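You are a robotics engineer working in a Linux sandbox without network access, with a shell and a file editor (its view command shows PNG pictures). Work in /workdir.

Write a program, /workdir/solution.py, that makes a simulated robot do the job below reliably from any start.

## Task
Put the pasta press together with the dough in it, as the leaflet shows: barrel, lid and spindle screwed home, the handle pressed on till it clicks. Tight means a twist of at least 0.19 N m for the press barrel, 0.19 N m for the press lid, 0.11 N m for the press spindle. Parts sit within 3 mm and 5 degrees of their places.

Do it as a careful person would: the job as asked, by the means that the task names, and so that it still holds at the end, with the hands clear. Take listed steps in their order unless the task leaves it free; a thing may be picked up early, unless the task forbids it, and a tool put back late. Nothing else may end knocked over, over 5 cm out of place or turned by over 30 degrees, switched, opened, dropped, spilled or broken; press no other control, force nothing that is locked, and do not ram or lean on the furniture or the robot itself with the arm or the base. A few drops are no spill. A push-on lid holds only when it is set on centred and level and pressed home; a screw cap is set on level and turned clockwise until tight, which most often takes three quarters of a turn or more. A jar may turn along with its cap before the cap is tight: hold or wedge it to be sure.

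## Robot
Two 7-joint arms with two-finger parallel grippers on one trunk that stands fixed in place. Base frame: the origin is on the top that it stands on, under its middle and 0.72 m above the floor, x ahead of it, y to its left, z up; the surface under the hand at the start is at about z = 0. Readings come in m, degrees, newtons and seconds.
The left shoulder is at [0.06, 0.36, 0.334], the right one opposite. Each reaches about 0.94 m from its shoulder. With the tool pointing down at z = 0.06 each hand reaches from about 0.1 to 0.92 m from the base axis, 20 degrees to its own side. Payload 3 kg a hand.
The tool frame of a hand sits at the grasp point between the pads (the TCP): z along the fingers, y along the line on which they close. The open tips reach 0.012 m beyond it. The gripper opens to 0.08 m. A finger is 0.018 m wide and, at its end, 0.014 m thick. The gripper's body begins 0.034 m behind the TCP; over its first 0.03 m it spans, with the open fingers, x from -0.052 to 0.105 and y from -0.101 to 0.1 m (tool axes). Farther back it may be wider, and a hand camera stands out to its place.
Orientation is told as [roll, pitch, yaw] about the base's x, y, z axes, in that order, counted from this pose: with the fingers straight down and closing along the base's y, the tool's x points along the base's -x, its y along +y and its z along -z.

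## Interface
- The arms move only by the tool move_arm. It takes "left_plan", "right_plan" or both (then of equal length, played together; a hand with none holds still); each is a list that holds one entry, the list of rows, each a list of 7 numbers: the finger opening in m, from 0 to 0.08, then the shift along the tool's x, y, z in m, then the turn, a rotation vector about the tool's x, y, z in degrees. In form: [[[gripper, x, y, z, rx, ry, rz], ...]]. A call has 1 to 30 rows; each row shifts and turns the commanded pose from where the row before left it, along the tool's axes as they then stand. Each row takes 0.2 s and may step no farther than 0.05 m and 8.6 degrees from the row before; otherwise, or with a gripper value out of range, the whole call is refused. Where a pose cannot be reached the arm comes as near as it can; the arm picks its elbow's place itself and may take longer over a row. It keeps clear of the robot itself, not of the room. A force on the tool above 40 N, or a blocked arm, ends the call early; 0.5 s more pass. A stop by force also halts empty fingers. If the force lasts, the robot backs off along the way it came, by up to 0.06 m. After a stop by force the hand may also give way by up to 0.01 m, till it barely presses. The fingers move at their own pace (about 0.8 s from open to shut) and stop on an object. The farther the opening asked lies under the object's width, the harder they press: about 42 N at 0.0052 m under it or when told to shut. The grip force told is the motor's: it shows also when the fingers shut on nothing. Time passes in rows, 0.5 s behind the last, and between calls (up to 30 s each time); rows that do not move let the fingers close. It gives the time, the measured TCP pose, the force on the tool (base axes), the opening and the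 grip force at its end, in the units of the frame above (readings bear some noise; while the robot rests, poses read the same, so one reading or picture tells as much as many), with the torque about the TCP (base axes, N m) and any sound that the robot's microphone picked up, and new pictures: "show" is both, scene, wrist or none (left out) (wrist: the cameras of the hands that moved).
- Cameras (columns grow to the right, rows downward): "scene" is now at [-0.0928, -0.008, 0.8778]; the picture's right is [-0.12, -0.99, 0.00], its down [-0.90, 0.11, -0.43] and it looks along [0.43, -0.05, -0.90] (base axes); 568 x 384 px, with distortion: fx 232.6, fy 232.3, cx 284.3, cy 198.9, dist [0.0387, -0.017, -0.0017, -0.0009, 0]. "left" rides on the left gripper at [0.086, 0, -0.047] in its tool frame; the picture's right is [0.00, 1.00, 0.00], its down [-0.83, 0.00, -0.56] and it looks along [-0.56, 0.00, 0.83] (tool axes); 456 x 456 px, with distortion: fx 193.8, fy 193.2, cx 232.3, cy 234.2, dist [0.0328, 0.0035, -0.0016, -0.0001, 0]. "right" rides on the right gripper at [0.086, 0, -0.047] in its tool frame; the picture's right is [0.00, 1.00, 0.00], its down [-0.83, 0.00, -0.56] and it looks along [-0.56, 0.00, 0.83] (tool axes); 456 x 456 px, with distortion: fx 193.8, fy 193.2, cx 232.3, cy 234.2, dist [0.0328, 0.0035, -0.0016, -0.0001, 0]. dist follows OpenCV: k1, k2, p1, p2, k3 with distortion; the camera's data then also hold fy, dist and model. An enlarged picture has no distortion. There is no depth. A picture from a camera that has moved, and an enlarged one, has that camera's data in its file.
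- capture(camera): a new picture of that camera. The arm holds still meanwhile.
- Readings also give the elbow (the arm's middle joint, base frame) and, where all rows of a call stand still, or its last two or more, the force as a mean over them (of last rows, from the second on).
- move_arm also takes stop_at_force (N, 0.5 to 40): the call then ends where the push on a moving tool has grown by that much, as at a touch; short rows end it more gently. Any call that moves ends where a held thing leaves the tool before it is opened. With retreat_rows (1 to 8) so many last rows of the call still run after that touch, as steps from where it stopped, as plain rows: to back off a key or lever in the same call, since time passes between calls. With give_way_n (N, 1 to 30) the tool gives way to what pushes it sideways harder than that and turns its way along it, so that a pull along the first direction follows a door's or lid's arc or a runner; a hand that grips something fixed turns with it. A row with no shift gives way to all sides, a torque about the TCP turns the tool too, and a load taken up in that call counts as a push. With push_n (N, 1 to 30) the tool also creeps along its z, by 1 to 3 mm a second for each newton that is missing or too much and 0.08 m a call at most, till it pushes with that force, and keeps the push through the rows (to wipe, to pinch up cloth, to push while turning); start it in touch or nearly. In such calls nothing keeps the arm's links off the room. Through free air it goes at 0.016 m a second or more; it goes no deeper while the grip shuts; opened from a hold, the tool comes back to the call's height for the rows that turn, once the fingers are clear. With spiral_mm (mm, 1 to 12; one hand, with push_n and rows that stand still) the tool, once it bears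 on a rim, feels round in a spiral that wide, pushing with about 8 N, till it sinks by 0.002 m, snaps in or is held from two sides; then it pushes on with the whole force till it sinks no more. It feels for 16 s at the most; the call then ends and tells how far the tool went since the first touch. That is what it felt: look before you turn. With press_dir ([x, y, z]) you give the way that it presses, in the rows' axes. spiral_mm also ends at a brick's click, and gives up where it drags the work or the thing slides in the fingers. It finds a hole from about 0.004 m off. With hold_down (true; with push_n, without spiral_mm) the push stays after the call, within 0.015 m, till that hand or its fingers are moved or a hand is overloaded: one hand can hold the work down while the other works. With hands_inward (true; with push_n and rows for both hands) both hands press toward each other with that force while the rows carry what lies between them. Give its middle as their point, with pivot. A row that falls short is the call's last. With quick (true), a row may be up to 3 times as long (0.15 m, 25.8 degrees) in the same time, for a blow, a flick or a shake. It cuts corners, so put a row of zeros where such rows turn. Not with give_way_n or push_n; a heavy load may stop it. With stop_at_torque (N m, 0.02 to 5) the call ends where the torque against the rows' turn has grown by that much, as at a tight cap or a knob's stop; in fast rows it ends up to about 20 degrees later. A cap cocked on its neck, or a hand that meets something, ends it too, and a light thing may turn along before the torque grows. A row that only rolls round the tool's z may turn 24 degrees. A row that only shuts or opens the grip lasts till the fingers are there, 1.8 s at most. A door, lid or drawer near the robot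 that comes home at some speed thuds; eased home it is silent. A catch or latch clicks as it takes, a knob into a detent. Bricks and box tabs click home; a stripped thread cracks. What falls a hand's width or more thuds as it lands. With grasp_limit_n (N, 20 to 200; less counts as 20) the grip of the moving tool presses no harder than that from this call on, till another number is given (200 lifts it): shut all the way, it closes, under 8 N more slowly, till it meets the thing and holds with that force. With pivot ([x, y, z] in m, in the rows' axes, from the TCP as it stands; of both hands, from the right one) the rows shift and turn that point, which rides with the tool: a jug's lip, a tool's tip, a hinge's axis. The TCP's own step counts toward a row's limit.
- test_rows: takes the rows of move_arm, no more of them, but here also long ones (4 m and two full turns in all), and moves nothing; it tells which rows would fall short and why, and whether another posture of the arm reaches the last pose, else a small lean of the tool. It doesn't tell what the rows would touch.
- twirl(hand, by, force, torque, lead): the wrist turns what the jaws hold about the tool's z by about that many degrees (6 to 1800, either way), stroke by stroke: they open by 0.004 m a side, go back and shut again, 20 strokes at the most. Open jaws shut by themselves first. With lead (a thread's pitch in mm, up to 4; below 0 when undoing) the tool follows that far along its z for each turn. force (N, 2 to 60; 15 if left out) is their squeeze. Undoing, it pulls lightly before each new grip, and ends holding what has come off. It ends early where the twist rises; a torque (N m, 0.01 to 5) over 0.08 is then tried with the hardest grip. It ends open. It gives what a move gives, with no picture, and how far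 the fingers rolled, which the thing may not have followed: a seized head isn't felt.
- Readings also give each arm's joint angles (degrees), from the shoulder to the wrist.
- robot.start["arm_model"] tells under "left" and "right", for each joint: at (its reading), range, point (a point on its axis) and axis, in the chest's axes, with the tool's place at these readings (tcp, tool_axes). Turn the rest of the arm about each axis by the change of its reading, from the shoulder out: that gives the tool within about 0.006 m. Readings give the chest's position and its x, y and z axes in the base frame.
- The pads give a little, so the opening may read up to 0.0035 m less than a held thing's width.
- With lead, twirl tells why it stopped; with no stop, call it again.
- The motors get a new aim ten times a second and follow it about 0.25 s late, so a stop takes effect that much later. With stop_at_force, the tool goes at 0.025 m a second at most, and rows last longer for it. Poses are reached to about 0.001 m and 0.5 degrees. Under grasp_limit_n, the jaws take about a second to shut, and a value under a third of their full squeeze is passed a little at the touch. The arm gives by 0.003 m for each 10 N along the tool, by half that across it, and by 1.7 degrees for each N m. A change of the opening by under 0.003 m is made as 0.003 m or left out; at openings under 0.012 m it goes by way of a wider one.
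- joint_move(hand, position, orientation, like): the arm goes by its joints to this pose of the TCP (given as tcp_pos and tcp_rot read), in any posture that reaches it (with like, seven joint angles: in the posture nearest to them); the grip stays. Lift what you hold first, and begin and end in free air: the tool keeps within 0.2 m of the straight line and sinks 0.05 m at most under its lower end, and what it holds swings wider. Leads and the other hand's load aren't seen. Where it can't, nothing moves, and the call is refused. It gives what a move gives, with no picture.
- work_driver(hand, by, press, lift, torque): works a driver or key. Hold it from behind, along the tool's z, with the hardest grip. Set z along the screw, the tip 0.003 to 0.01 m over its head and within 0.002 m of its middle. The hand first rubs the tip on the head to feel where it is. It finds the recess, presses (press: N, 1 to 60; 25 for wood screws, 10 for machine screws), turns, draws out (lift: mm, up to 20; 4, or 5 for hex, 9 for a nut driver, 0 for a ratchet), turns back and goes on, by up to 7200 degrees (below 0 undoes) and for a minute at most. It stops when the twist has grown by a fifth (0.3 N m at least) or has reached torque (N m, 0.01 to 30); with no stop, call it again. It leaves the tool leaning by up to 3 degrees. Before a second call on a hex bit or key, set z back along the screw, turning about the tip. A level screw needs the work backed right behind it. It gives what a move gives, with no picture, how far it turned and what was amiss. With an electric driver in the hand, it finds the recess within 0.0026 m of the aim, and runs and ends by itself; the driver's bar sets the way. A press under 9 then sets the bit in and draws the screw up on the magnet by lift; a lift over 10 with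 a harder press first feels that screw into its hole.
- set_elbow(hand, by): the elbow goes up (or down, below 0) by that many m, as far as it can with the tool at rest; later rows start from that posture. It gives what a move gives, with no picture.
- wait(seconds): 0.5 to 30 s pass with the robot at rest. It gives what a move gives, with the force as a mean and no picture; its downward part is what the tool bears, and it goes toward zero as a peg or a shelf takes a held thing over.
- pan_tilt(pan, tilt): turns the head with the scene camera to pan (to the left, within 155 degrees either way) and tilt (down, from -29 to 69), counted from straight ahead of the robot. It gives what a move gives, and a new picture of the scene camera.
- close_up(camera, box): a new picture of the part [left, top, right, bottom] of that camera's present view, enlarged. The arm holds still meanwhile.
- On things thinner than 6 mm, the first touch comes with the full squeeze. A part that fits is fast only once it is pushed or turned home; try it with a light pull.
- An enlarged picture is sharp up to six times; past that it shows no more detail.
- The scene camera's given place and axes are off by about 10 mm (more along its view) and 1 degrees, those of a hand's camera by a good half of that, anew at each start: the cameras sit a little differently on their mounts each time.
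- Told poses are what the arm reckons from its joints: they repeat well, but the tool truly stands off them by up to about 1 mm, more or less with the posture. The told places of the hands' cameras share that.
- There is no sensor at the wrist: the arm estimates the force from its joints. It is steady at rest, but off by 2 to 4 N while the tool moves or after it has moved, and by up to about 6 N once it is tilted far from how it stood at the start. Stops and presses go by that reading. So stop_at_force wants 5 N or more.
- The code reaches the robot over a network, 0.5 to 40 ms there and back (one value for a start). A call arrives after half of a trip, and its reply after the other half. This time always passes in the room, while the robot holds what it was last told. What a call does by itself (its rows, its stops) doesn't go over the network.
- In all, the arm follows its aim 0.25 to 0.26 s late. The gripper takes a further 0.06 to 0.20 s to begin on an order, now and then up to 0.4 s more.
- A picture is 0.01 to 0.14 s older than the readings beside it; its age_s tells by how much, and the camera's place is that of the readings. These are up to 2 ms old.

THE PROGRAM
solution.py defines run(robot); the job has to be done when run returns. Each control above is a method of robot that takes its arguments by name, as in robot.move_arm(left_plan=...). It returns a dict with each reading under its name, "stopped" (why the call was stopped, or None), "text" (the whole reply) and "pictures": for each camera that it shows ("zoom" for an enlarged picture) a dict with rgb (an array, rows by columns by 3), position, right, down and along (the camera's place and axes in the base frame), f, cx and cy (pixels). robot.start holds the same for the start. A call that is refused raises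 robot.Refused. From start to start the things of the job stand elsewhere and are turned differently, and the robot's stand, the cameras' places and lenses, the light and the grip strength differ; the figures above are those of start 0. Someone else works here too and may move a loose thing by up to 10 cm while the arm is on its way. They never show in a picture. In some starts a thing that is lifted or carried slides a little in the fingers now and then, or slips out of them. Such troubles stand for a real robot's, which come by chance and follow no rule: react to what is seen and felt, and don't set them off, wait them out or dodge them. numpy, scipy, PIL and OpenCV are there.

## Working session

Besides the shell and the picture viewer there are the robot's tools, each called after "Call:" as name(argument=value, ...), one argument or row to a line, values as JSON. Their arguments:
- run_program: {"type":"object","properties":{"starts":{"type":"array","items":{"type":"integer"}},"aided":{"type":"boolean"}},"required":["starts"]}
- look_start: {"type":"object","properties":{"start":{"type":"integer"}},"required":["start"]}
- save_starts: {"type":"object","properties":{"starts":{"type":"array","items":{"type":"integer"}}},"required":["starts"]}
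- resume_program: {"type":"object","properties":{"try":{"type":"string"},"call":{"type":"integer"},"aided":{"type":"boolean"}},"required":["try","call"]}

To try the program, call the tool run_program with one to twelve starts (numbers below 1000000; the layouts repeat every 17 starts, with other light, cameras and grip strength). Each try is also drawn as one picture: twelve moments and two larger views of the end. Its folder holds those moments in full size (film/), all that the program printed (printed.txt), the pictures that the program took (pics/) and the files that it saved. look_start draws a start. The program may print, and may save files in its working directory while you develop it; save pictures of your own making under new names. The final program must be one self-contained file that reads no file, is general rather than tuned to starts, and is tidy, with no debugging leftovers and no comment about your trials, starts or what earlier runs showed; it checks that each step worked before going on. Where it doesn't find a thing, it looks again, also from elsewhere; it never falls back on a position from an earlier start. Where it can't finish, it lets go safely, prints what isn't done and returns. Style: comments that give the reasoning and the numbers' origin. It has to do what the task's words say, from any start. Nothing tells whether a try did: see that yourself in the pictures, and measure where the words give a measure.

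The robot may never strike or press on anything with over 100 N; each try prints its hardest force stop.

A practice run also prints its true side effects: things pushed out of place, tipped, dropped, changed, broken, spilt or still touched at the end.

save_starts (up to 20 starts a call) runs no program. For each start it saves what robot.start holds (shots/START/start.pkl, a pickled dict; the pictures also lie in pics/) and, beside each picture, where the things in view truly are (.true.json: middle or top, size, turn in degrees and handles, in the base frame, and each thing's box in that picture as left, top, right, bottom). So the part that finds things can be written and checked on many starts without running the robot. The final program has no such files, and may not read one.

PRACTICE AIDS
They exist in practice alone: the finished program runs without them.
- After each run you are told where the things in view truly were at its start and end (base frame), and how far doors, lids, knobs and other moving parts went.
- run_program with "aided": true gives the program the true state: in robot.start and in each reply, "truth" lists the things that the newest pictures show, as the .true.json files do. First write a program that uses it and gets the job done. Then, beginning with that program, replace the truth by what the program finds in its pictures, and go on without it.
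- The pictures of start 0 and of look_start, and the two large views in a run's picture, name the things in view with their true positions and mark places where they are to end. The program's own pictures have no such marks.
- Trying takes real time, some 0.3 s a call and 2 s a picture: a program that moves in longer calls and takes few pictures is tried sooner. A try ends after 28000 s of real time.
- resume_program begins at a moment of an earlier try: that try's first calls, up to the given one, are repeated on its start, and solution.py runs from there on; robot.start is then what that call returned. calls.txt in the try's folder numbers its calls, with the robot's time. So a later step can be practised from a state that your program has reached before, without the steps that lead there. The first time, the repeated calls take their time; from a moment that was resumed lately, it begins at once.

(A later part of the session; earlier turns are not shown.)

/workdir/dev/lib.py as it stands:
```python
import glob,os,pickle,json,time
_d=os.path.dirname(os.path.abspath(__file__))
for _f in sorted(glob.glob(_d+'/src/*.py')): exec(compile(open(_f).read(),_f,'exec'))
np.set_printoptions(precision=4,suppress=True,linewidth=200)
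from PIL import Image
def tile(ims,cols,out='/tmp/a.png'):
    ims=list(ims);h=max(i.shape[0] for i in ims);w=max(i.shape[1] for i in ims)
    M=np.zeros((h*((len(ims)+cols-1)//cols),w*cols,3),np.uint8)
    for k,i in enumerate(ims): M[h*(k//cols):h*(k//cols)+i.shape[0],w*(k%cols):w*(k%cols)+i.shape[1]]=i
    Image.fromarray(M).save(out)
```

```bash
cd /workdir/dev; cat src/30_planner.py src/60_arm.py src/65_eye.py; cat dbg.py
```

```text
# ----------------------------------------------------- the robot's own shape
# Rows of balls (x, y, z, radius). The robot keeps its links off itself but not off
# the room, so every move is first checked against this model.

def rod(start, end, radius):
    count = int(np.linalg.norm(np.subtract(end, start)) / (0.8 * radius)) + 2
    return np.c_[np.linspace(start, end, count), np.full(count, radius)]


def rods(*each):
    return np.vstack([rod(*r) for r in each])


# The arm's base and links 1 to 7, on the straight arm, from the shoulder.
LINK_BALLS = (
    rods(((-0.09, 0, -0.28), (0, 0, -0.28), 0.08), ((0, 0, -0.25), (0, 0, -0.21), 0.066)),
    rods(((0, 0, -0.16), (0, -0.07, -0.01), 0.062)),
    rods(((0, 0, 0), (0, 0.07, 0), 0.06), ((0, 0.05, 0.05), (0, 0, 0.16), 0.062)),
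    rods(((0, 0, 0.2), (0.0825, 0.055, 0.316), 0.06)),
    rods(((0.0825, -0.055, 0.316), (0, 0, 0.42), 0.06)),
    rods(((0, 0, 0.45), (0, 0.01, 0.49), 0.06), ((0, 0.06, 0.55), (0, 0.09, 0.66), 0.038),
         ((0, 0.08, 0.7), (0, 0.04, 0.7), 0.054)),
    rods(((0, 0, 0.7), (0.088, 0, 0.7), 0.052), ((0.088, 0, 0.74), (0.088, 0, 0.67), 0.048)),
    rods(((0.088, 0, 0.64), (0.088, 0, 0.625), 0.046)),
)
LINK_OF_BALL = np.concatenate([[i] * len(b) for i, b in enumerate(LINK_BALLS)])
LINK_RADII = np.vstack(LINK_BALLS)[:, 3]
# The head's post with its foot and bracket, in the base frame.
TRUNK_BALLS = rods(((0, 0, 0.005), (0, 0, 0.04), 0.052), ((-0.12, 0, 0.095), (0.04, 0, 0.095), 0.034),
                   ((0, 0, 0.12), (0, 0, 0.8), 0.028), ((-0.08, 0, 0.86), (-0.04, 0, 0.86), 0.11))
# The hand in tool axes: the bar of its body, the box on its back, the camera on its stalk.
PALM_BALLS = rods(((0.008, -0.09, -0.046), (0.008, 0.09, -0.046), 0.0125),
                  ((-0.008, -0.09, -0.046), (-0.008, 0.09, -0.046), 0.0125),
                  ((0, -0.083, -0.066), (0, 0.083, -0.066), 0.023),
                  ((0, -0.08, -0.102), (0, 0.08, -0.102), 0.029),
                  ((-0.035, -0.006, -0.055), (-0.035, 0.006, -0.065), 0.022),
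                  ((0.04, 0, -0.085), (0.07, 0, -0.07), 0.014), ((0.084, 0, -0.064), (0.088, 0, -0.068), 0.024))
# One finger, y counted from its pad: 18 mm wide, 14 mm thick at the tip, bent outward behind it.
FINGER_BALLS = np.array([[x, 0.007, z, 0.007] for x in (-0.003, 0.003) for z in (0.005, -0.004)]
                        + [[0, 0.015, -0.016, 0.01], [0, 0.018, -0.028, 0.011]])
TIP = 0.012  # the fingers reach this far beyond the TCP
WIDE = 0.08  # the greatest opening


def hand_balls(opening):
    finger = FINGER_BALLS + [0, opening / 2, 0, 0]
    return np.vstack([PALM_BALLS, finger, finger * [1, -1, 1, 1]])


def link_centres(side, joints):
    frames = link_frames(side, joints)
    mirror = [1, SENSE[side][0], 1]  # the left arm is the right one's mirror image
    return np.concatenate([apply(f, b[:, :3] * mirror) for f, b in zip(frames, LINK_BALLS)], 1)


def placed(frame, balls):
    return np.c_[apply(frame, balls[:, :3]), balls[:, 3]]


def link_balls(side, joints):
    return np.c_[link_centres(side, joints)[0], LINK_RADII]


def robot_balls(side, joints):
    """One whole arm with its open hand, in the base frame."""
    return np.vstack([link_balls(side, joints), placed(tool_poses(side, joints)[0], hand_balls(WIDE))])


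def ball_gaps(centres, radii, others, other_radii):
    """Least gap between two sets of balls, for each of n placings of the first (or of both)."""
    square = ((centres ** 2).sum(-1)[..., None] + (others ** 2).sum(-1)[..., None, :]
              - 2 * centres @ np.swapaxes(others, -1, -2))
    return (np.sqrt(np.maximum(square, 0)) - radii[:, None] - other_radii).min((-1, -2))


# ------------------------------------------------------------------ planning

AMPLE = 0.04  # more room than this counts no more
ARM_MARGIN = 0.012  # the links' balls are rough, and the arm picks its own elbow in a straight move
SELF_MARGIN = 0.008


class Space:
    """The room that one arm has, among clouds of obstacle points and beside the other arm."""

    def __init__(self, side, points, neighbour, load, floor):
        self.side, self.floor = side, floor
        self.tree = cKDTree(np.vstack([points, [[0, 0, -1]]]))
        self.load = load  # balls in tool axes
        self.robot = np.vstack([TRUNK_BALLS, *(LINK_BALLS[0] + [*s, 0] for s in SHOULDER.values()), neighbour])

    def among_things(self, centres, radii):
        found = self.tree.query(centres, distance_upper_bound=radii.max() + AMPLE)[0]
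        return np.minimum(found - radii, AMPLE).min(-1)

    def hand_room(self, tools, opening, table=True):
        """Room round the hand and its load. With table False, the fingers and the load may
        come down to the table top."""
        balls = np.vstack([hand_balls(opening), self.load])
        centres, radii = apply(tools, balls[:, :3]), balls[:, 3]
        above = (centres[..., 2] - radii)[:, :None if table else len(PALM_BALLS)].min(-1) - self.floor
        return np.min([self.among_things(centres, radii), above,
                       ball_gaps(centres, radii, self.robot[:, :3], self.robot[:, 3]) - SELF_MARGIN / 2], 0)

    def arm_room(self, joints):
        """Room round the links, and between the arm's outer and inner parts."""
        centres = link_centres(self.side, joints)
        moving, inner, outer = LINK_OF_BALL >= 3, np.isin(LINK_OF_BALL, (1, 2)), LINK_OF_BALL >= 5
        hand = np.vstack([hand_balls(WIDE)[::2], self.load[::3]])
        ends = np.concatenate([centres[:, outer], apply(tool_poses(self.side, joints), hand[:, :3])], 1)
        links, radii = centres[:, moving], LINK_RADII[moving]
        forearm = np.flatnonzero(LINK_OF_BALL == 5)[:-3]
        return np.min([
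            self.among_things(links, radii) - ARM_MARGIN,
            (links[..., 2] - radii).min(-1) - self.floor - ARM_MARGIN,
            ball_gaps(links, radii, self.robot[:, :3], self.robot[:, 3]) - SELF_MARGIN,
            ball_gaps(ends, np.r_[LINK_RADII[outer], hand[:, 3]], centres[:, inner], LINK_RADII[inner]) - SELF_MARGIN,
            ball_gaps(ends[:, outer.sum():], hand[:, 3], centres[:, forearm], LINK_RADII[forearm])], 0)

    def room(self, joints, opening):
        return np.minimum(self.hand_room(tool_poses(self.side, joints), opening), self.arm_room(joints))

    def rate(self, strokes, opening, near, spin=(0, 0), least=2 * MM):
        """For each stroke (n, m, 4, 4: tool poses passed in one straight move) the best posture
        at its first pose, and a merit of up to 0, or -inf where there is none. The last joint
        has to be free to turn the tool by spin (degrees back and forth) besides."""
        count, length = strokes.shape[:2]
        merit, best = np.full(count, -np.inf), np.zeros((count, 7))
        hand = self.hand_room(strokes.reshape(-1, 4, 4), opening, False).reshape(count, length).min(1)
        rolls = np.arange(JOINT_LOW[6] + 6, JOINT_HIGH[6] - 5, 3.0)
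        ends = rolls[:, None] + SENSE[self.side][6] * np.array(spin)
        rolls = rolls[((ends > JOINT_LOW[6]) & (ends < JOINT_HIGH[6])).all(1)]
        for i in np.flatnonzero(hand > least):
            joints = postures(self.side, np.tile(strokes[i], (len(rolls), 1, 1)), np.repeat(rolls, length))
            joints = joints.reshape(len(rolls), length, 4, 7).swapaxes(1, 2).reshape(-1, length, 7)
            slack = joint_room(joints).min(1)
            swing = np.ptp(joints, axis=1).max(1)
            good = (slack > 2) & (swing < 50)
            joints, slack, swing = joints[good], slack[good], swing[good]
            if not len(joints):
                continue
            # Away from the joints' ends, with a bent elbow and an untwisted arm, near the given posture.
            first = joints[:, 0]
            cost = (shortfall(slack, 20) + shortfall(joints[..., 3].min(1) - 27, 35) + swing / 200
                    + (np.abs(first[:, 2]) + np.abs(first[:, 4])) / 600 + np.abs(first - near).sum(1) / 2000)
            few = np.argsort(cost)
            few = np.r_[few[:4], few[4::3]][:14]
            arm = self.arm_room(joints[few].reshape(-1, 7)).reshape(-1, length).min(1)
            cost = np.where(arm > 0, cost[few] + shortfall(arm, 0.025), np.inf)
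            merit[i], best[i] = -cost.min() - 2 * shortfall(hand[i], 0.025), first[few[np.argmin(cost)]]
        return merit, best

    def passable(self, a, b, opening, need):
        """Is the straight way in joint angles clear? Near an end that has less room than is
        needed, that end's room has to do."""
        span = np.abs(b - a).max()
        share = np.linspace(0, 1, int(span / 2) + 3)
        room = self.room(a + share[:, None] * (b - a), opening)
        allowed = np.minimum(room[0] + share * span * MM / 2, room[-1] + (1 - share) * span * MM / 2)
        return bool((room >= np.minimum(need, allowed - 2 * MM)).all())

    def path(self, start, goal, opening):
        """Postures that lead from start to goal, or None. Two trees grow toward each other
        through random postures, then the corners are cut."""
        rng = np.random.default_rng(0)
        for need, tries in ((0.02, 150), (0.008, 500)):
            if self.passable(start, goal, opening, need):
                return [goal]
            trees = [[[start]], [[goal]]]
            for n in range(tries):
                grow, meet = trees[n % 2], trees[1 - n % 2]
                # Most ways round lie a little above the straight one; a few need a wide detour.
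                toward = start + rng.random() * (goal - start) + rng.normal(0, 10 + n / 4, 7)
                toward[1] -= 15 * rng.random()
                toward = np.clip(toward, JOINT_LOW + 5, JOINT_HIGH - 5)
                stem = min(grow, key=lambda way: np.abs(way[-1] - toward).sum())
                node = stem[-1] + (toward - stem[-1]) * min(1, 50 / np.abs(toward - stem[-1]).max())
                if self.room(node, opening)[0] < need or not self.passable(stem[-1], node, opening, need):
                    continue
                grow.append(stem + [node])
                rest = min(meet, key=lambda way: np.abs(way[-1] - node).sum())
                if self.passable(node, rest[-1], opening, need):
                    way = grow[-1] + rest[::-1]
                    return self.shortened(way[::-1] if n % 2 else way, opening, need)
        return None

    def shortened(self, way, opening, need):
        out, i = [], 0
        while i < len(way) - 1:
            i = next((j for j in range(len(way) - 1, i + 1, -1) if self.passable(way[i], way[j], opening, need)), i + 1)
            out.append(way[i])
        return out


def shortfall(value, enough):
    """0 where there is enough, rising to 1 where there is none."""
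    return np.clip(1 - value / enough, 0, 2) ** 2


# ---------------------------------------------------------------------- arms

class Trouble(Exception):
    """A step did not go as it should. The job takes it up again from a fresh look."""


class Lost(Trouble):
    """A thing has to be looked for again, first near a spot."""

    def __init__(self, part, spot, why):
        super().__init__(why)
        self.part, self.spot = part, spot


class Link:
    """The line to the robot; it keeps the newest readings."""

    def __init__(self, robot):
        self.robot, self.reading = robot, robot.start

    def call(self, control, **arguments):
        reply = getattr(self.robot, control)(**arguments)
        if "left_tcp_pos" in reply:
            self.reading = reply
        return reply


class Arm:
    SHORTEST_LEG, LONGEST_LEG = 12, 70  # degrees of any joint in one joint move

    def __init__(self, link, side):
        self.link, self.side = link, side
        self.asked = min(self.opening, WIDE)  # every row repeats the opening that was last asked for
        self.held = None

    def call(self, control, **arguments):
        """Tells why the call was stopped, if it was. The robot also tells of a loss where a soft
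        thing merely gives, so it is the grip that says whether the part is still there."""
        stopped = self.link.call(control, **arguments)["stopped"]
        if self.held and not self.gripping:
            part, self.held = self.held.part, None
            raise Lost(part, self.tool[:3, 3], f"the {part.name} has slipped out of the fingers")
        return None if stopped and "left the tool" in stopped else stopped

    def heard(self):
        return " ".join(line for line in self.link.reading["text"].splitlines() if "heard" in line)

    def read(self, name):
        return np.array(self.link.reading[f"{self.side}_{name}"])

    tool = property(lambda self: told_tool(self.link.reading, self.side))
    joints = property(lambda self: self.read("joint angles"))
    opening = property(lambda self: float(self.read("gripper_width")))
    squeeze = property(lambda self: float(self.read("gripper_force")))
    gripping = property(lambda self: self.squeeze > 0.8 and self.opening > 3 * MM)
    force = property(lambda self: self.read("ft_force"))

    def play(self, steps, **options):
        """Rows from (shift, turn) steps in tool axes. Tells why the call was stopped, if it was."""
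        rows = [[float(self.asked), *map(float, step)] for step in steps]
        for i in range(0, len(rows), 30):
            stopped = self.call("move_arm", **{self.side + "_plan": [rows[i:i + 30]]}, **options)
            if stopped:
                return stopped
        return None

    def slide(self, goal, pace=0.01, **options):
        """A straight move at pace m a row; at 0.01, a bump stays well under 100 N."""
        distance, angle = gap(self.tool, goal)
        way = between(self.tool, goal, int(max(distance / pace, angle / 6)) + 2)
        steps = inverse(way[:-1]) @ way[1:]
        return self.play(np.c_[steps[:, :3, 3], Rotation.from_matrix(steps[:, :3, :3]).as_rotvec(degrees=True)],
                         **options)

    def settle(self, goal, within=0.5 * MM, pace=0.01):
        """A straight move through free air; the arm stops up to 1 mm short, so the rest is added."""
        for _ in range(4):
            distance, angle = gap(self.tool, goal)
            if distance < within and angle < within / MM:
                return
            stopped = self.slide(goal, pace)
            if stopped:
                raise Trouble(f"the {self.side} arm was stopped: {stopped}")
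        if gap(self.tool, goal)[0] > within + 2 * MM:
            raise Trouble(f"the {self.side} arm falls short")

    def jaws(self, opening, **options):
        self.asked = float(np.clip(opening, 0, WIDE))
        self.play(np.zeros((2, 6)), **options)

    def swing(self, way):
        """Go through the postures by joint moves. False where the robot refuses to."""
        return all(self.leg(a, b) for a, b in zip([self.joints, *way], way))

    def leg(self, start, end):
        """One joint move. A long one is halved so that it keeps to the way that was checked,
        and so is a refused one: with a load, the robot takes a wrist through its dead point
        only in short steps."""
        span = np.abs(end - start).max()
        if span <= self.LONGEST_LEG:
            tool = tool_poses(self.side, end)[0]
            angles = Rotation.from_matrix(tool[:3, :3] @ TOOL_DOWN).as_euler("xyz", degrees=True)
            try:
                stopped = self.call("joint_move", hand=self.side, position=tool[:3, 3].tolist(),
                                    orientation=angles.tolist(), like=end.tolist())
            except self.link.robot.Refused:
                if span < self.SHORTEST_LEG:
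                    return False
            else:
                if stopped:
                    raise Trouble(f"the {self.side} arm was stopped: {stopped}")
                left = np.abs(self.joints - end).max()
                return self.leg(self.joints, end) if 10 < left < span - 1 and self.link.reading["stopped"] else True
        return self.leg(start, (start + end) / 2) and self.leg((start + end) / 2, end)


# -------------------------------------------------------------- hand cameras

# The edges of one finger that stand out in its camera's picture, in mm in tool axes with y
# counted from the pad: the pad's back face, its side, the slanting shank and the tip.
FINGER_EDGES = np.array([
    [(8.87, 0.6, -4.83), (8.87, 7.3, -4.83)], [(-8.83, 0.6, -4.89), (-8.83, 6, -4.89)],
    [(8.22, -0.05, -4.83), (2.52, -0.05, -4.85)], [(-2.48, -0.05, -4.87), (-8.18, -0.05, -4.89)],
    [(8.86, 9.5, -3.87), (8.82, 9.5, 7.03)], [(8.92, 14.33, -3.87), (8.88, 14.33, 7.03)],
    [(9.48, 7.67, -5.37), (9.52, 15.41, -17.37)], [(-9.44, 8.34, -5.43), (-9.4, 14.63, -17.43)],
    [(9.48, 15.29, -5.37), (9.5, 18.89, -10.87)], [(7.75, 2, 11.21), (7.75, 12, 11.21)]])


def hand_shape(opening):
    """What the hand hides from its own camera, with about 1 mm to spare all round."""
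    solids = [Block((-26, -102, -110), (24, 102, -33))]
    for half in (0, 180):
        finger = pose(rotation=turn(Z, half)) @ pose(opening / 2 * Y)
        solids += [Block((-10, 0, -6), (10, 15.5, 13), frame=finger),
                   Block((-10.6, -4.5, -42), (10.6, 4.5, 2), frame=finger @ pose((0, 0.0115, -0.005), turn(X, 32))),
                   Block((-13, 8, -35), (13, 40, -27), frame=finger)]
    return Shape(*solids)


class Eye:
    """The camera on one hand."""

    def __init__(self, arm):
        self.arm = arm
        self.lens = arm.link.call("capture", camera=arm.side)["pictures"][arm.side]
        self.mount = inverse(arm.tool) @ told_camera(self.lens)
        self.cast = None

    def view(self, picture):
        arm = self.arm
        load = [(arm.held.part.shape, arm.tool @ inverse(arm.held.hold.grasp))] if arm.held else []
        return View(picture, arm.tool @ self.mount, [(hand_shape(arm.opening), arm.tool), *load], self.cast)

    def snap(self):
        return self.view(self.arm.link.call("capture", camera=self.arm.side)["pictures"][self.arm.side])

    def enlarged(self, middle, side):
        """A square of the present view; an enlargement shows no more detail past six times."""
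        size = np.array(self.lens["rgb"].shape[1::-1])
        side = int(np.clip(side, size.min() / 6, size.min() - 1))
        corner = np.clip(np.subtract(middle, side / 2), 0, size - 1 - side).astype(int)
        reply = self.arm.link.call("close_up", camera=self.arm.side, box=[*corner.tolist(), *(corner + side).tolist()])
        return self.view(reply["pictures"]["zoom"])

    def close_up(self, points, margin):
        """A picture that takes in the points with a margin (m) round them."""
        whole = self.view(self.lens)
        pixels = np.clip(whole.project(points), 0, whole.size)
        return self.enlarged((pixels.min(0) + pixels.max(0)) / 2,
                             np.ptp(pixels, axis=0).max() + 2 * margin / whole.pixel_size(np.mean(points, 0)))

    def calibrate(self):
        """The camera sits some mm and a degree off its told place. The hand's own open fingers
        are a known pattern in its view, so fitting their edges tells where it truly sits."""
        tool = self.arm.tool
        finger = FINGER_EDGES + [0, self.arm.opening / 2 / MM, 0]
        fingers = [finger, finger * [1, -1, 1]]
        views = [self.close_up(apply(tool, f.reshape(-1, 3) * MM), 0.012) for f in fingers]
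        found, agreement = fit_fingers(views, Shape(Wire(np.vstack(fingers))), tool)
        if agreement > 0.5:
            self.mount = inverse(found) @ tool @ self.mount
        return agreement > 0.5


def fit_fingers(views, pattern, tool):
    for view in views:
        view.own = ()
    poses = tool @ pose(np.vstack([np.zeros(3), grid(*[np.arange(-21, 21.1, 1.5) * MM] * 3)]))
    scores = sum(outline_scores(view, pattern, poses, 0.8 * MM, count=60) for view in views)
    freedom = freedom_of([(a, 5 * MM) for a in np.eye(3)], [(a, 2) for a in np.eye(3)])
    fits = [refine(views, pattern, poses[i], freedom, 2 * MM) for i in np.argsort(-scores)[:12:3]]
    return refine(views, pattern, max(fits, key=lambda fit: fit[1])[0], freedom, 0.5 * MM)


# ---- development logging
import pickle,time,os
_D=dict(truth={},n=0,link=None,t0=time.process_time())
_N={'pasta press stand':STAND,'bronze pasta die':DIE,'pasta dough':DOUGH,'press piston':PISTON,'press barrel':BARREL,'press lid':LID,'press spindle':SPINDLE,'press handle':HANDLE,'spindle holder':HOLDER}
np.set_printoptions(precision=4,suppress=True,linewidth=220)
_log=[];_print=print
def _say(*a):
    if not _log: _log.append(open('log.txt','w'))
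    _print(f"[{_D['link'].reading['t']:.0f} c{time.process_time()-_D['t0']:.0f}]",*a,flush=True,file=_log[0])
def print(*a):
    _say('>>>',*a);_D['np']=_D.get('np',0)+1
    if _D['np']>9: _print('too many troubles');raise SystemExit
    if 'not done' in str(a[0]): _print(*a)
def _call(self,control,**k):
    _D['link']=self
    if time.time()-_D.setdefault('w0',time.time())>1800: _print('dev time limit');raise SystemExit
    try: r=_call0(self,control,**k)
    except self.robot.Refused as e: _say('REFUSED',control,str(e)[:150]);raise
    for t in r.get('truth') or []:
        if t['name'] in _N: _D['truth'][_N[t['name']]]=t
    if 'left_tcp_pos' in r:
        extra=' | '.join(l for l in r['text'].split('\n') if l and not l.startswith(('left_','right_','chest','head pan','t:','truth')))
        if r['stopped'] or 'heard' in extra or control=='twirl' or 'spiral_mm' in k:
            s=k.get('hand') or ('left' if 'left_plan' in k else 'right')
            _say('   ',control,{a:b for a,b in k.items() if 'plan' not in a and a not in('like','position','orientation')},'z',r[s+'_tcp_pos'][2],'F',r[s+'_ft_force'],'Tz',r[s+'_wrist_torque'][2],'w',r[s+'_gripper_width'],('grip %.1f '%r[s+'_gripper_force'])+' | '.join(x for x in extra.split(' | ') if 'joints allow' not in x).replace('the commanded pose now lies on the row','').replace('the force on the tool changed by as much as was asked','touch')[:200])
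    return r
_call0=Link.call;Link.call=_call
def _err(part,at):
    part=DOUGH if part.name=='dough' else part
    t=_D['truth'].get({SOCKET:STAND,SQUARE:SPINDLE}.get(part,part))
    if t is None: return ''
    m=apply(at,{SOCKET:STAND,SQUARE:SPINDLE}.get(part,part).shape.middle)
    return f"err {((m-t['centre'])*1000).round(1)} true {t['tilt']}/{t['yaw']:.0f}"
_last=[]
def _matched(views,part,poses,radius,others=(),freedom=LOOSE,keep=2):
    r=_matched0(views,part,poses,radius,others,freedom,keep);_last.append((views[-1],part,r,others,poses,freedom));del _last[:-40];return r
_matched0=matched;matched=_matched
def _pic(tag,*more):
    v0=_last[-1][0];view,part,(w,at),others,poses,freedom=max([l for l in _last if l[0] is v0][-2:] if tag in('locate',) else [l for l in _last if l[0] is v0],key=lambda l:l[2][0])
    _D['n']+=1;name=f"d{_D['n']:03d}_{tag}_{part.name.split()[-1]}"
    im=view.rgb.copy();p,px,n,wt=edges_in(view,part.shape,at,5*view.pixel_size(apply(at,part.shape.middle)),others)
    for u,k in zip(px,wt): cv2.circle(im,(int(round(u[0])),int(round(u[1]))),1,(255,0,0) if k==1 else (0,255,255),-1)
    cv2.imwrite(name+'.jpg',im[...,::-1])
    nm={id(p.shape):p.name for p in [*_N.values(),SOCKET,SQUARE]}
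    pickle.dump(dict(rgb=view.rgb,f=view.f,centre=view.centre,camera=view.camera,cast=view.cast,tool=view.own[0][1],opening=2*view.own[0][0].solids[1].frame[1,3],part=part.name,at=at,poses=poses,freedom=freedom,others=[(nm[id(s)],a) for s,a in others],truth={k.name:v for k,v in _D['truth'].items()}),open(name+'.pkl','wb'))
    _say(' ',name,f'w {w:.2f} at {at[:3,3]} tilt {angle_between(at[:3,2],Z):.1f} yaw {np.degrees(np.arctan2(at[1,0],at[0,0])):.0f}',_err(part,at),*more)
def _wrap(cls,name,after=None,before=None):
    f=getattr(cls,name)
    def g(self,*a,**k):
        if before: before(self,*a,**k)
        r=None
        try:
            r=f(self,*a,**k);return r
        finally:
            if after:
                try: after(self,r,*a,**k)
                except Exception as e: print('dbg',name,repr(e))
    setattr(cls,name,g)
def _hold(h): g=h.grasp;return f"hold p{(g[:3,3]*1000).round(1)} tilt {angle_between(g[:3,2],-Z)*np.sign(g[2,0]):.1f} w{h.width*1000:.0f}"
for _n in ('locate','aim','in_press'): _wrap(Looker,_n,(lambda n:lambda s,r,*a,**k:_last and _pic(n))(_n),lambda *a,**k:_last.clear())
_wrap(Looker,'in_hand',lambda s,r,arm,*a:_pic('hand',_hold(arm.held.hold),'open',arm.opening,'grip',arm.read('gripper_force')))
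_wrap(Looker,'look_down',lambda s,r,v,wanted,w:(_say('vantage',v,{p.name:round(float(x),2) for p,x in w.items()}),_D.update(w=w)))
_wrap(Looker,'survey',lambda s,r,wanted,*a:[_say('   ',p.name,apply(at,p.shape.middle),f'tilt {angle_between(at[:3,2],Z):.0f}',_err(p,at)) for p,at in s.scene.loose.items() if p in wanted])
def _route(tag):
    def g(s,r,*a):
        _say(tag,s.part.name,f'merit {r.merit:.2f}',*((r.arm.side,_hold(r.hold),'q',r.moves[0].joints.round(),'seat',r.seat and r.seat.mouth,r.base[:2,3] if r.seat else '','HANDOVER '+_hold(r.taker.hold) if r.taker else '') if r.moves else ()))
        if not r.moves: pickle.dump(dict(loose={p.name:a for p,a in s.scene.loose.items()},fitted={p.name:a for p,a in s.scene.fitted.items()},rough=s.scene.rough),open('scene_fail.pkl','wb'))
    return g
_wrap(Router,'first',_route('FIRST'));_wrap(Router,'next',_route('NEXT'))
_wrap(Handler,'lower',lambda s,r,arm,goal,**k:_say('  lowered',((arm.tool-goal)[:3,3]*1000).round(1),'F',arm.force))
_wrap(Job,'prepare',lambda s,r:pickle.dump(dict(loose={p.name:a for p,a in s.scene.loose.items()},rough=s.scene.rough,joints=[a.joints for a in s.mover.arms]),open('scene.pkl','wb')))
```

```bash
cd /workdir/dev; cat pl.py off.py lg m.py; cat src/20_kinematics.py; head -40 src/10_geometry.py
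```

```text
from lib import *
import sys
PARTS={p.name:p for p in (STAND,HOLDER,*SEATS)}
class FakeArm:
    def __init__(s,side): s.side=side;s.joints=PARKED;s.held=None;s.opening=WIDE
    tool=property(lambda s:tool_poses(s.side,s.joints)[0])
def world(f):
    d=pickle.load(open(f,'rb'));sc=Scene();sc.loose={PARTS[k]:v for k,v in d['loose'].items()};sc.fitted={PARTS[k]:v for k,v in d.get('fitted',{}).items()};sc.rough=d['rough']
    m=Mover.__new__(Mover);m.scene=sc;m.arms=[FakeArm(s) for s in SHOULDER];m.floor=0;m.restless=0;m.chance=np.random.default_rng(0)
    return m
def plan_pic(m,c=None,r=0.3,n=500):
    sc=m.scene;c=sc.loose[STAND][:2,3] if c is None else c
    im=np.full((n,n,3),255,np.uint8)
    def px(p): return np.c_[n/2-(p[:,1]-c[1])/r*n/2,n/2-(p[:,0]-c[0])/r*n/2].astype(int)
    R=sc.rough[np.argsort(sc.rough[:,2])]
    R=R[(np.abs(R[:,:2]-c)<r).all(1)];col=cv2.applyColorMap(np.uint8(np.minimum(R[:,2:]/.12,1)*255),cv2.COLORMAP_JET)[:,0,::-1]
    for k,u in zip(col.tolist(),px(R).tolist()): cv2.circle(im,u,2,k,-1)
    for part,at in sc.things():
        for u in px(apply(at,part.cloud)): cv2.circle(im,tuple(u),1,(90,90,90),-1)
    for b in np.vstack([TRUNK_BALLS[:2],*(LINK_BALLS[0]+[*s,0] for s in SHOULDER.values())]): cv2.circle(im,tuple(px(b[None])[0]),int(b[3]/r*n/2),(255,0,255),1)
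    return im
def why(m,part):
    R=Router(m,part);at=m.scene.loose[part]
    for h in HOLDS[part]:
        tools=[f@h.grasp for f in alike(part,at)];st=np.array([[backed(t,STAND_OFF),backed(t,STAND_OFF/3),t,shifted(t,LIFT*Z)] for t in tools if t[2,2]<-.15])
        if not len(st): continue
        s=f"{(h.grasp[:3,3]*1000).round()} {angle_between(h.grasp[:3,2],-Z)*np.sign(h.grasp[2,0]):.0f} serves {serves(part,h)}"
        for a in m.arms:
            hr=R.spaces[a].hand_room(st.reshape(-1,4,4),jaw_room(h),False).reshape(len(st),-1).min(1)
            s+=f" | {a.side} hand {hr.max()*1000:.0f} low {lowest_finger(st[:,2],jaw_room(h)).max()*1000:.1f} take {R.take(a,h,at).merit:.1f} fit {R.fit(a,h).merit:.1f}"
        print(s)
if __name__=='__main__':
    ims=[]
    for a in sys.argv[1:]:
        run,st,f,name=a.split(':');m=world(f'/workdir/runs/{int(run):03d}_start{st}/{f}.pkl');part=PARTS[name];print(a,m.scene.loose[part][:3,3],m.scene.loose[part][2,2].round(2));why(m,part);ims.append(plan_pic(m,m.scene.loose[part][:2,3],.22,400))
    tile(ims,min(len(ims),3))
from lib import *
import sys
PARTS={p.name:p for p in (STAND,HOLDER,SOCKET,SQUARE,*SEATS)}
def files(pat): return sorted(glob.glob('/workdir/runs/'+pat+'.pkl'))
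def ld(f):
    d=pickle.load(open(f,'rb'));v=View(dict(rgb=d['rgb'],f=d['f'][0],fy=d['f'][1],cx=d['centre'][0],cy=d['centre'][1]),d['camera'],[(hand_shape(d['opening']),d['tool'])],d['cast'])
    d['view']=v;d['P']=PARTS[d['part']];d['others']=[(PARTS[n].shape,a) for n,a in d['others']];d['tag']='/'.join(f.split('/')[-2:])[:-4]
    t=d['truth'].get({'brass ring':'stand','square':'spindle'}.get(d['part'],d['part']));d['T']=t
    return d
def over(v,shape,at,others=(),n=400):
    im=v.rgb.copy();p,px,nn,wt=edges_in(v,shape,at,5*v.pixel_size(apply(at,shape.middle)),others)
    for u,k in zip(px,wt): cv2.circle(im,(int(round(u[0])),int(round(u[1]))),1,(255,0,0) if k==1 else (0,255,255),-1)
    return cv2.resize(im,(n,n),interpolation=cv2.INTER_AREA)
#!/bin/bash
# usage: lg run start [pattern] [max]
f=$(ls -d /workdir/runs/$(printf %03d $1)_start$2)/log.txt
grep -E "${3:->>>|FIRST|NEXT|REFUSED}" $f | sed -E "s/ +/ /g; s/ c[0-9]+\]/]/; s/'//g; s/np.float64//g; s/; s line.*//; s/stopped in row [0-9]+ \((left|right) hand\)://; s/; the commanded pose.*//; s/0000000[0-9]*//g" | cut -c1-${W:-190} | head -${4:-40}
import sys,glob,cv2,numpy as np
run=sorted(glob.glob(f'/workdir/runs/{int(sys.argv[1]):03d}_*'+(f'start{sys.argv[2]}' if sys.argv[2]!='-' else '')))[0]
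ims=[]
for a in sys.argv[3:]:
    f=glob.glob(f'{run}/d{int(a):03d}_*.jpg')[0] if a.isdigit() else glob.glob(f'{run}/{a}')[0]
    im=cv2.imread(f);im=cv2.resize(im,(400,int(400*im.shape[0]/im.shape[1])),interpolation=cv2.INTER_AREA);cv2.putText(im,f.split('/')[-1][:-4],(3,14),0,0.5,(0,255,0),1);ims.append(im)
c=min(len(ims),3 if len(ims)!=4 else 2);M=np.zeros((400*((len(ims)+c-1)//c),400*c,3),np.uint8)
for k,i in enumerate(ims): M[400*(k//c):400*(k//c)+i.shape[0],400*(k%c):400*(k%c)+400]=i
cv2.imwrite('/tmp/a.png',M)
# -------------------------------------------------------------- kinematics
# The chain is robot.start["arm_model"] wound back to a straight, upright arm
# (joint 6 reads 180 there), in m from the shoulder. The left arm's roll joints
# count the other way round.

SHOULDER = {"left": np.array([0.06, 0.36, 0.334]), "right": np.array([0.06, -0.36, 0.334])}
SENSE = {"left": np.array([-1, 1, -1, 1, -1, 1, -1]), "right": np.ones(7)}
STRAIGHT = np.array([0, 0, 0, 0, 0, 180, 0])
JOINT_LOW = np.array([-164, -99, -164, 6, -164, -33, -209])
JOINT_HIGH = np.array([164, 99, 164, 174, 164, 179, 119])
ELBOW, WRIST, TCP = np.array([[0.0825, 0, 0.316], [0, 0, 0.7], [0.088, 0, 0.493]])
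JOINT_AXES = (Z, Y, Z, Y, Z, Y, -Z)
JOINT_POINTS = (np.zeros(3),) * 3 + (ELBOW, WRIST, WRIST, TCP)


def link_frames(side, joints):
    """Frames of the base and the seven links for rows of joint readings: (8, n, 4, 4)."""
    angles = (np.atleast_2d(joints) - STRAIGHT) * SENSE[side]
    frames = [pose(np.tile(SHOULDER[side], (len(angles), 1)))]
    for axis, point, angle in zip(JOINT_AXES, JOINT_POINTS, angles.T):
        rotation = turn(axis, angle)
        frames.append(frames[-1] @ pose(point - rotation @ point, rotation))
    return np.array(frames)


def tool_poses(side, joints):
    return link_frames(side, joints)[7] @ pose(TCP, TOOL_DOWN)


def postures(side, tools, roll):
    """Inverse kinematics in closed form. The seventh joint's reading (roll, one for each
    tool pose) settles the arm's spare freedom; two wrist and two shoulder branches remain.
    Gives (n, 4, 7) readings, NaN where a branch does not exist or passes a joint's range."""
    def times(matrices, vectors):
        return np.einsum("...ij,...j->...i", matrices, vectors)

    def bearing(v):
        return np.degrees(np.arctan2(v[..., 0], v[..., 2]))

    def arccos(c):
        return np.degrees(np.arccos(np.where(np.abs(c) <= 1, c, np.nan)))

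    def heading(v):
        return np.degrees(np.arctan2(v[..., 1], v[..., 0]))

    q7 = roll * SENSE[side][6]
    link6 = tools[:, :3, :3] @ TOOL_DOWN @ turn(Z, q7)
    wrist = tools[:, :3, 3] - SHOULDER[side] + link6 @ (WRIST - TCP)
    forearm = WRIST - ELBOW
    a, b = np.linalg.norm(ELBOW), np.linalg.norm(forearm)
    q4 = bearing(ELBOW) - bearing(forearm) + arccos(((wrist ** 2).sum(1) - a * a - b * b) / (2 * a * b))
    in_link4 = turn(Y, -q4) @ ELBOW + forearm
    in_link6 = times(np.swapaxes(link6, 1, 2), wrist)
    spread = arccos(in_link4[:, 2] / np.hypot(in_link6[:, 0], in_link6[:, 2]))
    branches = []
    for q6 in (spread - bearing(in_link6), -spread - bearing(in_link6)):
        q5 = heading(in_link4) - heading(times(turn(Y, q6), in_link6))
        link3 = link6 @ turn(Y, -q6) @ turn(Z, -q5) @ turn(Y, -q4)
        q1, q2 = heading(link3[:, :, 2]), arccos(link3[:, 2, 2] * (1 - 1e-12))
        q3 = 180 - heading(link3[:, 2, :])
        branches += [[q1, q2, q3, q4, q5, q6, q7], [q1 + 180, -q2, q3 + 180, q4, q5, q6, q7]]
    joints = np.transpose(branches, (2, 0, 1)) * SENSE[side] + STRAIGHT
    joints = (joints - JOINT_LOW) % 360 + JOINT_LOW
    joints[~(joints <= JOINT_HIGH).all(-1)] = np.nan
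    return joints


def joint_room(joints):
    """Degrees left to the nearest end of a joint's range."""
    return np.minimum(joints - JOINT_LOW, JOINT_HIGH - joints).min(-1)


import functools
import itertools
from typing import NamedTuple, Optional

import cv2
import numpy as np
from scipy import ndimage
from scipy.spatial import cKDTree
from scipy.spatial.transform import Rotation

# ---------------------------------------------------------------- geometry
# Lengths are in m, angles in degrees; a pose is a 4 x 4 matrix.

MM = 0.001
X, Y, Z = np.eye(3)
TOOL_DOWN = np.diag([-1.0, 1.0, -1.0])  # the tool's axes at roll, pitch, yaw = 0


def unit(v):
    return v / np.maximum(np.linalg.norm(v, axis=-1, keepdims=True), 1e-12)


def turn(axis, degrees):
    """Rotation matrix about an axis; an array of angles gives an array of matrices."""
    angle = np.radians(np.asarray(degrees, float))[..., None, None]
    k = np.cross(np.eye(3), axis)
    return np.eye(3) + np.sin(angle) * k + (1 - np.cos(angle)) * (k @ k)


def pose(position=(0, 0, 0), rotation=np.eye(3)):
    position, rotation = np.asarray(position, float), np.asarray(rotation, float)
    out = np.zeros(np.broadcast_shapes(position.shape[:-1], rotation.shape[:-2]) + (4, 4))
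    out[..., :3, :3], out[..., :3, 3], out[..., 3, 3] = rotation, position, 1
    return out


def inverse(frame):
    return np.linalg.inv(frame)
```

```bash
cd /workdir/dev; timeout 300 ./py pl.py 29:1:scene:piston; ./lg 30 1 | tail -8
```

```text
29:1:scene:piston [ 0.0982 -0.0104  0.0001] 1.0
[ 0.  0. 26.] 0 serves True | left hand -15 low 14.1 take -inf fit -0.3 | right hand -15 low 14.1 take -inf fit -0.3
[ 0.  0. 14.] 0 serves False | left hand -16 low 2.6 take -inf fit -inf | right hand -16 low 2.6 take -inf fit -inf
[-3.  0. 15.] -25 serves False | left hand -4 low 2.7 take -inf fit -inf | right hand -4 low 2.7 take -inf fit -inf
[ 3.  0. 15.] 25 serves False | left hand -10 low 2.7 take -inf fit -inf | right hand -10 low 2.7 take -inf fit -inf
[-6.  0. 15.] -45 serves False | left hand -23 low 2.1 take -inf fit -inf | right hand -23 low 2.1 take -inf fit -inf
[ 6.  0. 15.] 45 serves False | left hand 0 low 2.1 take -inf fit -inf | right hand 0 low 2.1 take -inf fit -infgrep: /workdir/runs/030_start1/log.txt: No such file or directory
```

View /tmp/a.png

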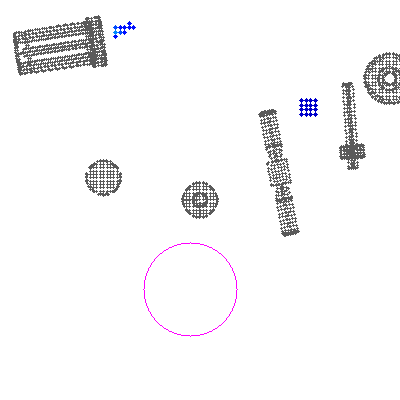

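```bash
cd /workdir/dev; cat ed.py | head -20; grep -E "heard|twirl" ../runs/029_start0/log.txt | sed -E "s/ +/ /g" | cut -c1-420 | tail -7; grep -n "def \|^class " src/10_geometry.py src/40_camera.py src/50_shapes.py src/55_fitting.py src/70_relief.py | cut -d: -f3- ; cat x1.py | head -30
```

```text
def sub(f,a,b,n=1):
    p=f if '/' in f or f=='dbg.py' else 'src/'+f
    s=open(p).read();assert a in s,(f,a);open(p,'w').write(s.replace(a,b,n))
def cut(f,a,b,new):
    p=f if '/' in f or f=='dbg.py' else 'src/'+f
    s=open(p).read();i=s.index(a);j=s.index(b,i) if b else len(s);open(p,'w').write(s[:i]+new+s[j:])
[278 c60] twirl {'hand': 'right', 'by': 60, 'force': 25, 'lead': 2, 'torque': 0.41000000000000003} z 0.1838 F [0.8, -0.3, 2.9] Tz 0.1 w 0.0699 grip 0.1 fingers rolled: 2.0 | strokes: 2 | stopped: the twist at the wrist rose to the torque asked for
[605 c86] twirl {'hand': 'left', 'by': 1800, 'force': 25, 'lead': 2, 'torque': 0.41000000000000003} z 0.1977 F [-0.6, 2.9, 0.1] Tz 0.0 w 0.0699 grip 0.0 fingers rolled: 1052.0 | strokes: 8 | stopped: the twist at the wrist rose to the torque asked for
[617 c86] twirl {'hand': 'left', 'by': 60, 'force': 25, 'lead': 2, 'torque': 0.41000000000000003} z 0.1974 F [0.8, 2.3, 2.5] Tz -0.03 w 0.069 grip 0.1 fingers rolled: 1.0 | strokes: 2 | stopped: the twist at the wrist rose to the torque asked for
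[801 c119] twirl {'hand': 'left', 'by': 1800, 'force': 25, 'lead': 4, 'torque': 0.33} z 0.2775 F [-1.5, 2.2, -0.9] Tz -0.01 w 0.0394 grip 0.1 fingers rolled: 990.0 | strokes: 7
[850 c119] twirl {'hand': 'left', 'by': 1800, 'force': 25, 'lead': 4, 'torque': 0.33} z 0.2722 F [0.9, 1.3, 0.6] Tz -0.13 w 0.0394 grip 0.0 fingers rolled: 506.0 | strokes: 5 | stopped: the twist at the wrist rose to the torque asked for
[864 c119] twirl {'hand': 'left', 'by': 60, 'force': 25, 'lead': 4, 'torque': 0.33} z 0.2721 F [-0.5, 3.1, 1.1] Tz 0.01 w 0.0394 grip 0.2 fingers rolled: 16.0 | strokes: 2 | stopped: the twist at the wrist rose to the torque asked for
[909 c122] move_arm {'stop_at_force': 22} z 0.2903 F [-0.8, 3.9, 2.9] Tz 0.1 w 0.022 grip 42.1 heard: snap | stopped in row 12 (left hand): touch; 's line, as far along as the tool got
def unit(v):
def turn(axis, degrees):
def pose(position=(0, 0, 0), rotation=np.eye(3)):
def inverse(frame):
def apply(frame, points):
def shifted(frame, by):
def nudge(six):
def angle_between(a, b):
def gap(a, b):
def aligning(a, b):
def between(a, b, count):
def grid(*axes):
class View:
    def __init__(self, picture, camera, own=(), cast=(0, 0)):
    def project(self, points):
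    def rays(self, pixels):
    def shows(self, pixels, border=2):
    def pixel_size(self, point):
    def smoothed(self, blur):
    def colours(self, pixels, blur=0.7):
    def edge_field(self, slack):
    def chroma(self, blur):
    def paint(self, colour):
def edge_step(colours):
def ramp(value, width):
def sampled(image, pixels):
def saturated(strength):
def told_camera(picture):
def told_tool(reading, side):
class Lathe:
    def __init__(self, profile, frame=np.eye(4)):
    def holds(self, points):
    def edges(self, eye, step):
class Block:
    def __init__(self, low, high, inset=0.0, frame=np.eye(4)):
    def holds(self, points):
    def edges(self, eye, step):
class Wire(Block):
    def __init__(self, ends, frame=np.eye(4)):
    def holds(self, points):
    def edges(self, eye, step):
def line(start, end, count, outline):
class Shape:
    def __init__(self, *solids):
    def holds(self, points):
    def hides(self, points, eye):
    def edges(self, eye, step):
    def cloud(self, step=4 * MM):
def edge_strength(view, pixels, normals, offsets, blur):
def in_sight(view, points, others=()):
def edges_in(view, shape, at, step, others=()):
def edge_peaks(view, pixels, normals, reach, blur):
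def pulled(offsets, worth, expected, spread):
def outline_scores(view, shape, poses, slack, others=(), count=120):
def twisted(at, middle, six):
def refine(views, shape, at, freedom, reach, others=()):
def freedom_of(shifts=(), turns=()):
def relief(views):
    def prepared(view):
    def from_plane(view, matrix, height):
def colour_cast(view):


def run(robot):
    link=Link(robot);sc=Scene();m=Mover(link,sc);m.floor=0
    T={t['name']:t for t in robot.start['truth']};c=np.array(T['pasta dough']['centre'])
    k=int(abs(robot.start['left_tcp_pos'][0]*1e4+robot.start['right_tcp_pos'][1]*1e4))
    arm=m.arms[int(c[1]<0)]
    tool=pose(c*[1,1,0]+[0,0,.046],TOOL_DOWN)
    arm.jaws(.051);arm.settle(shifted(tool,.1*Z));arm.settle(tool)
    PLAN={0.444:(.0312,60),0.456:(.0312,None),0.272:(.0302,60),0.473:(.032,None)}
    key=min(PLAN,key=lambda x:abs(x-c[0]));w,lim=PLAN[key];out=[]
    def note(tag):
        r=link.reading;out.append(f"{tag} {arm.opening*1000:.1f}/{arm.squeeze:.1f}{'!' if r['stopped'] else ''}")
    for rep in range(5):
        arm.asked=w;t=link.reading['t'];arm.play(np.zeros((1,6)),**({'grasp_limit_n':lim} if lim else {}));note(f"| {link.reading['t']-t:.1f}s")
        link.call('wait',seconds=1);note('w')
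        arm.play(np.zeros((2,6)));note('z')
        arm.play([[0,0,-.002,0,0,0],[0,0,.002,0,0,0]]);note('m')
        arm.jaws([.04,.051,.036,.045,.051][rep])
    print(w,lim,*out)
```

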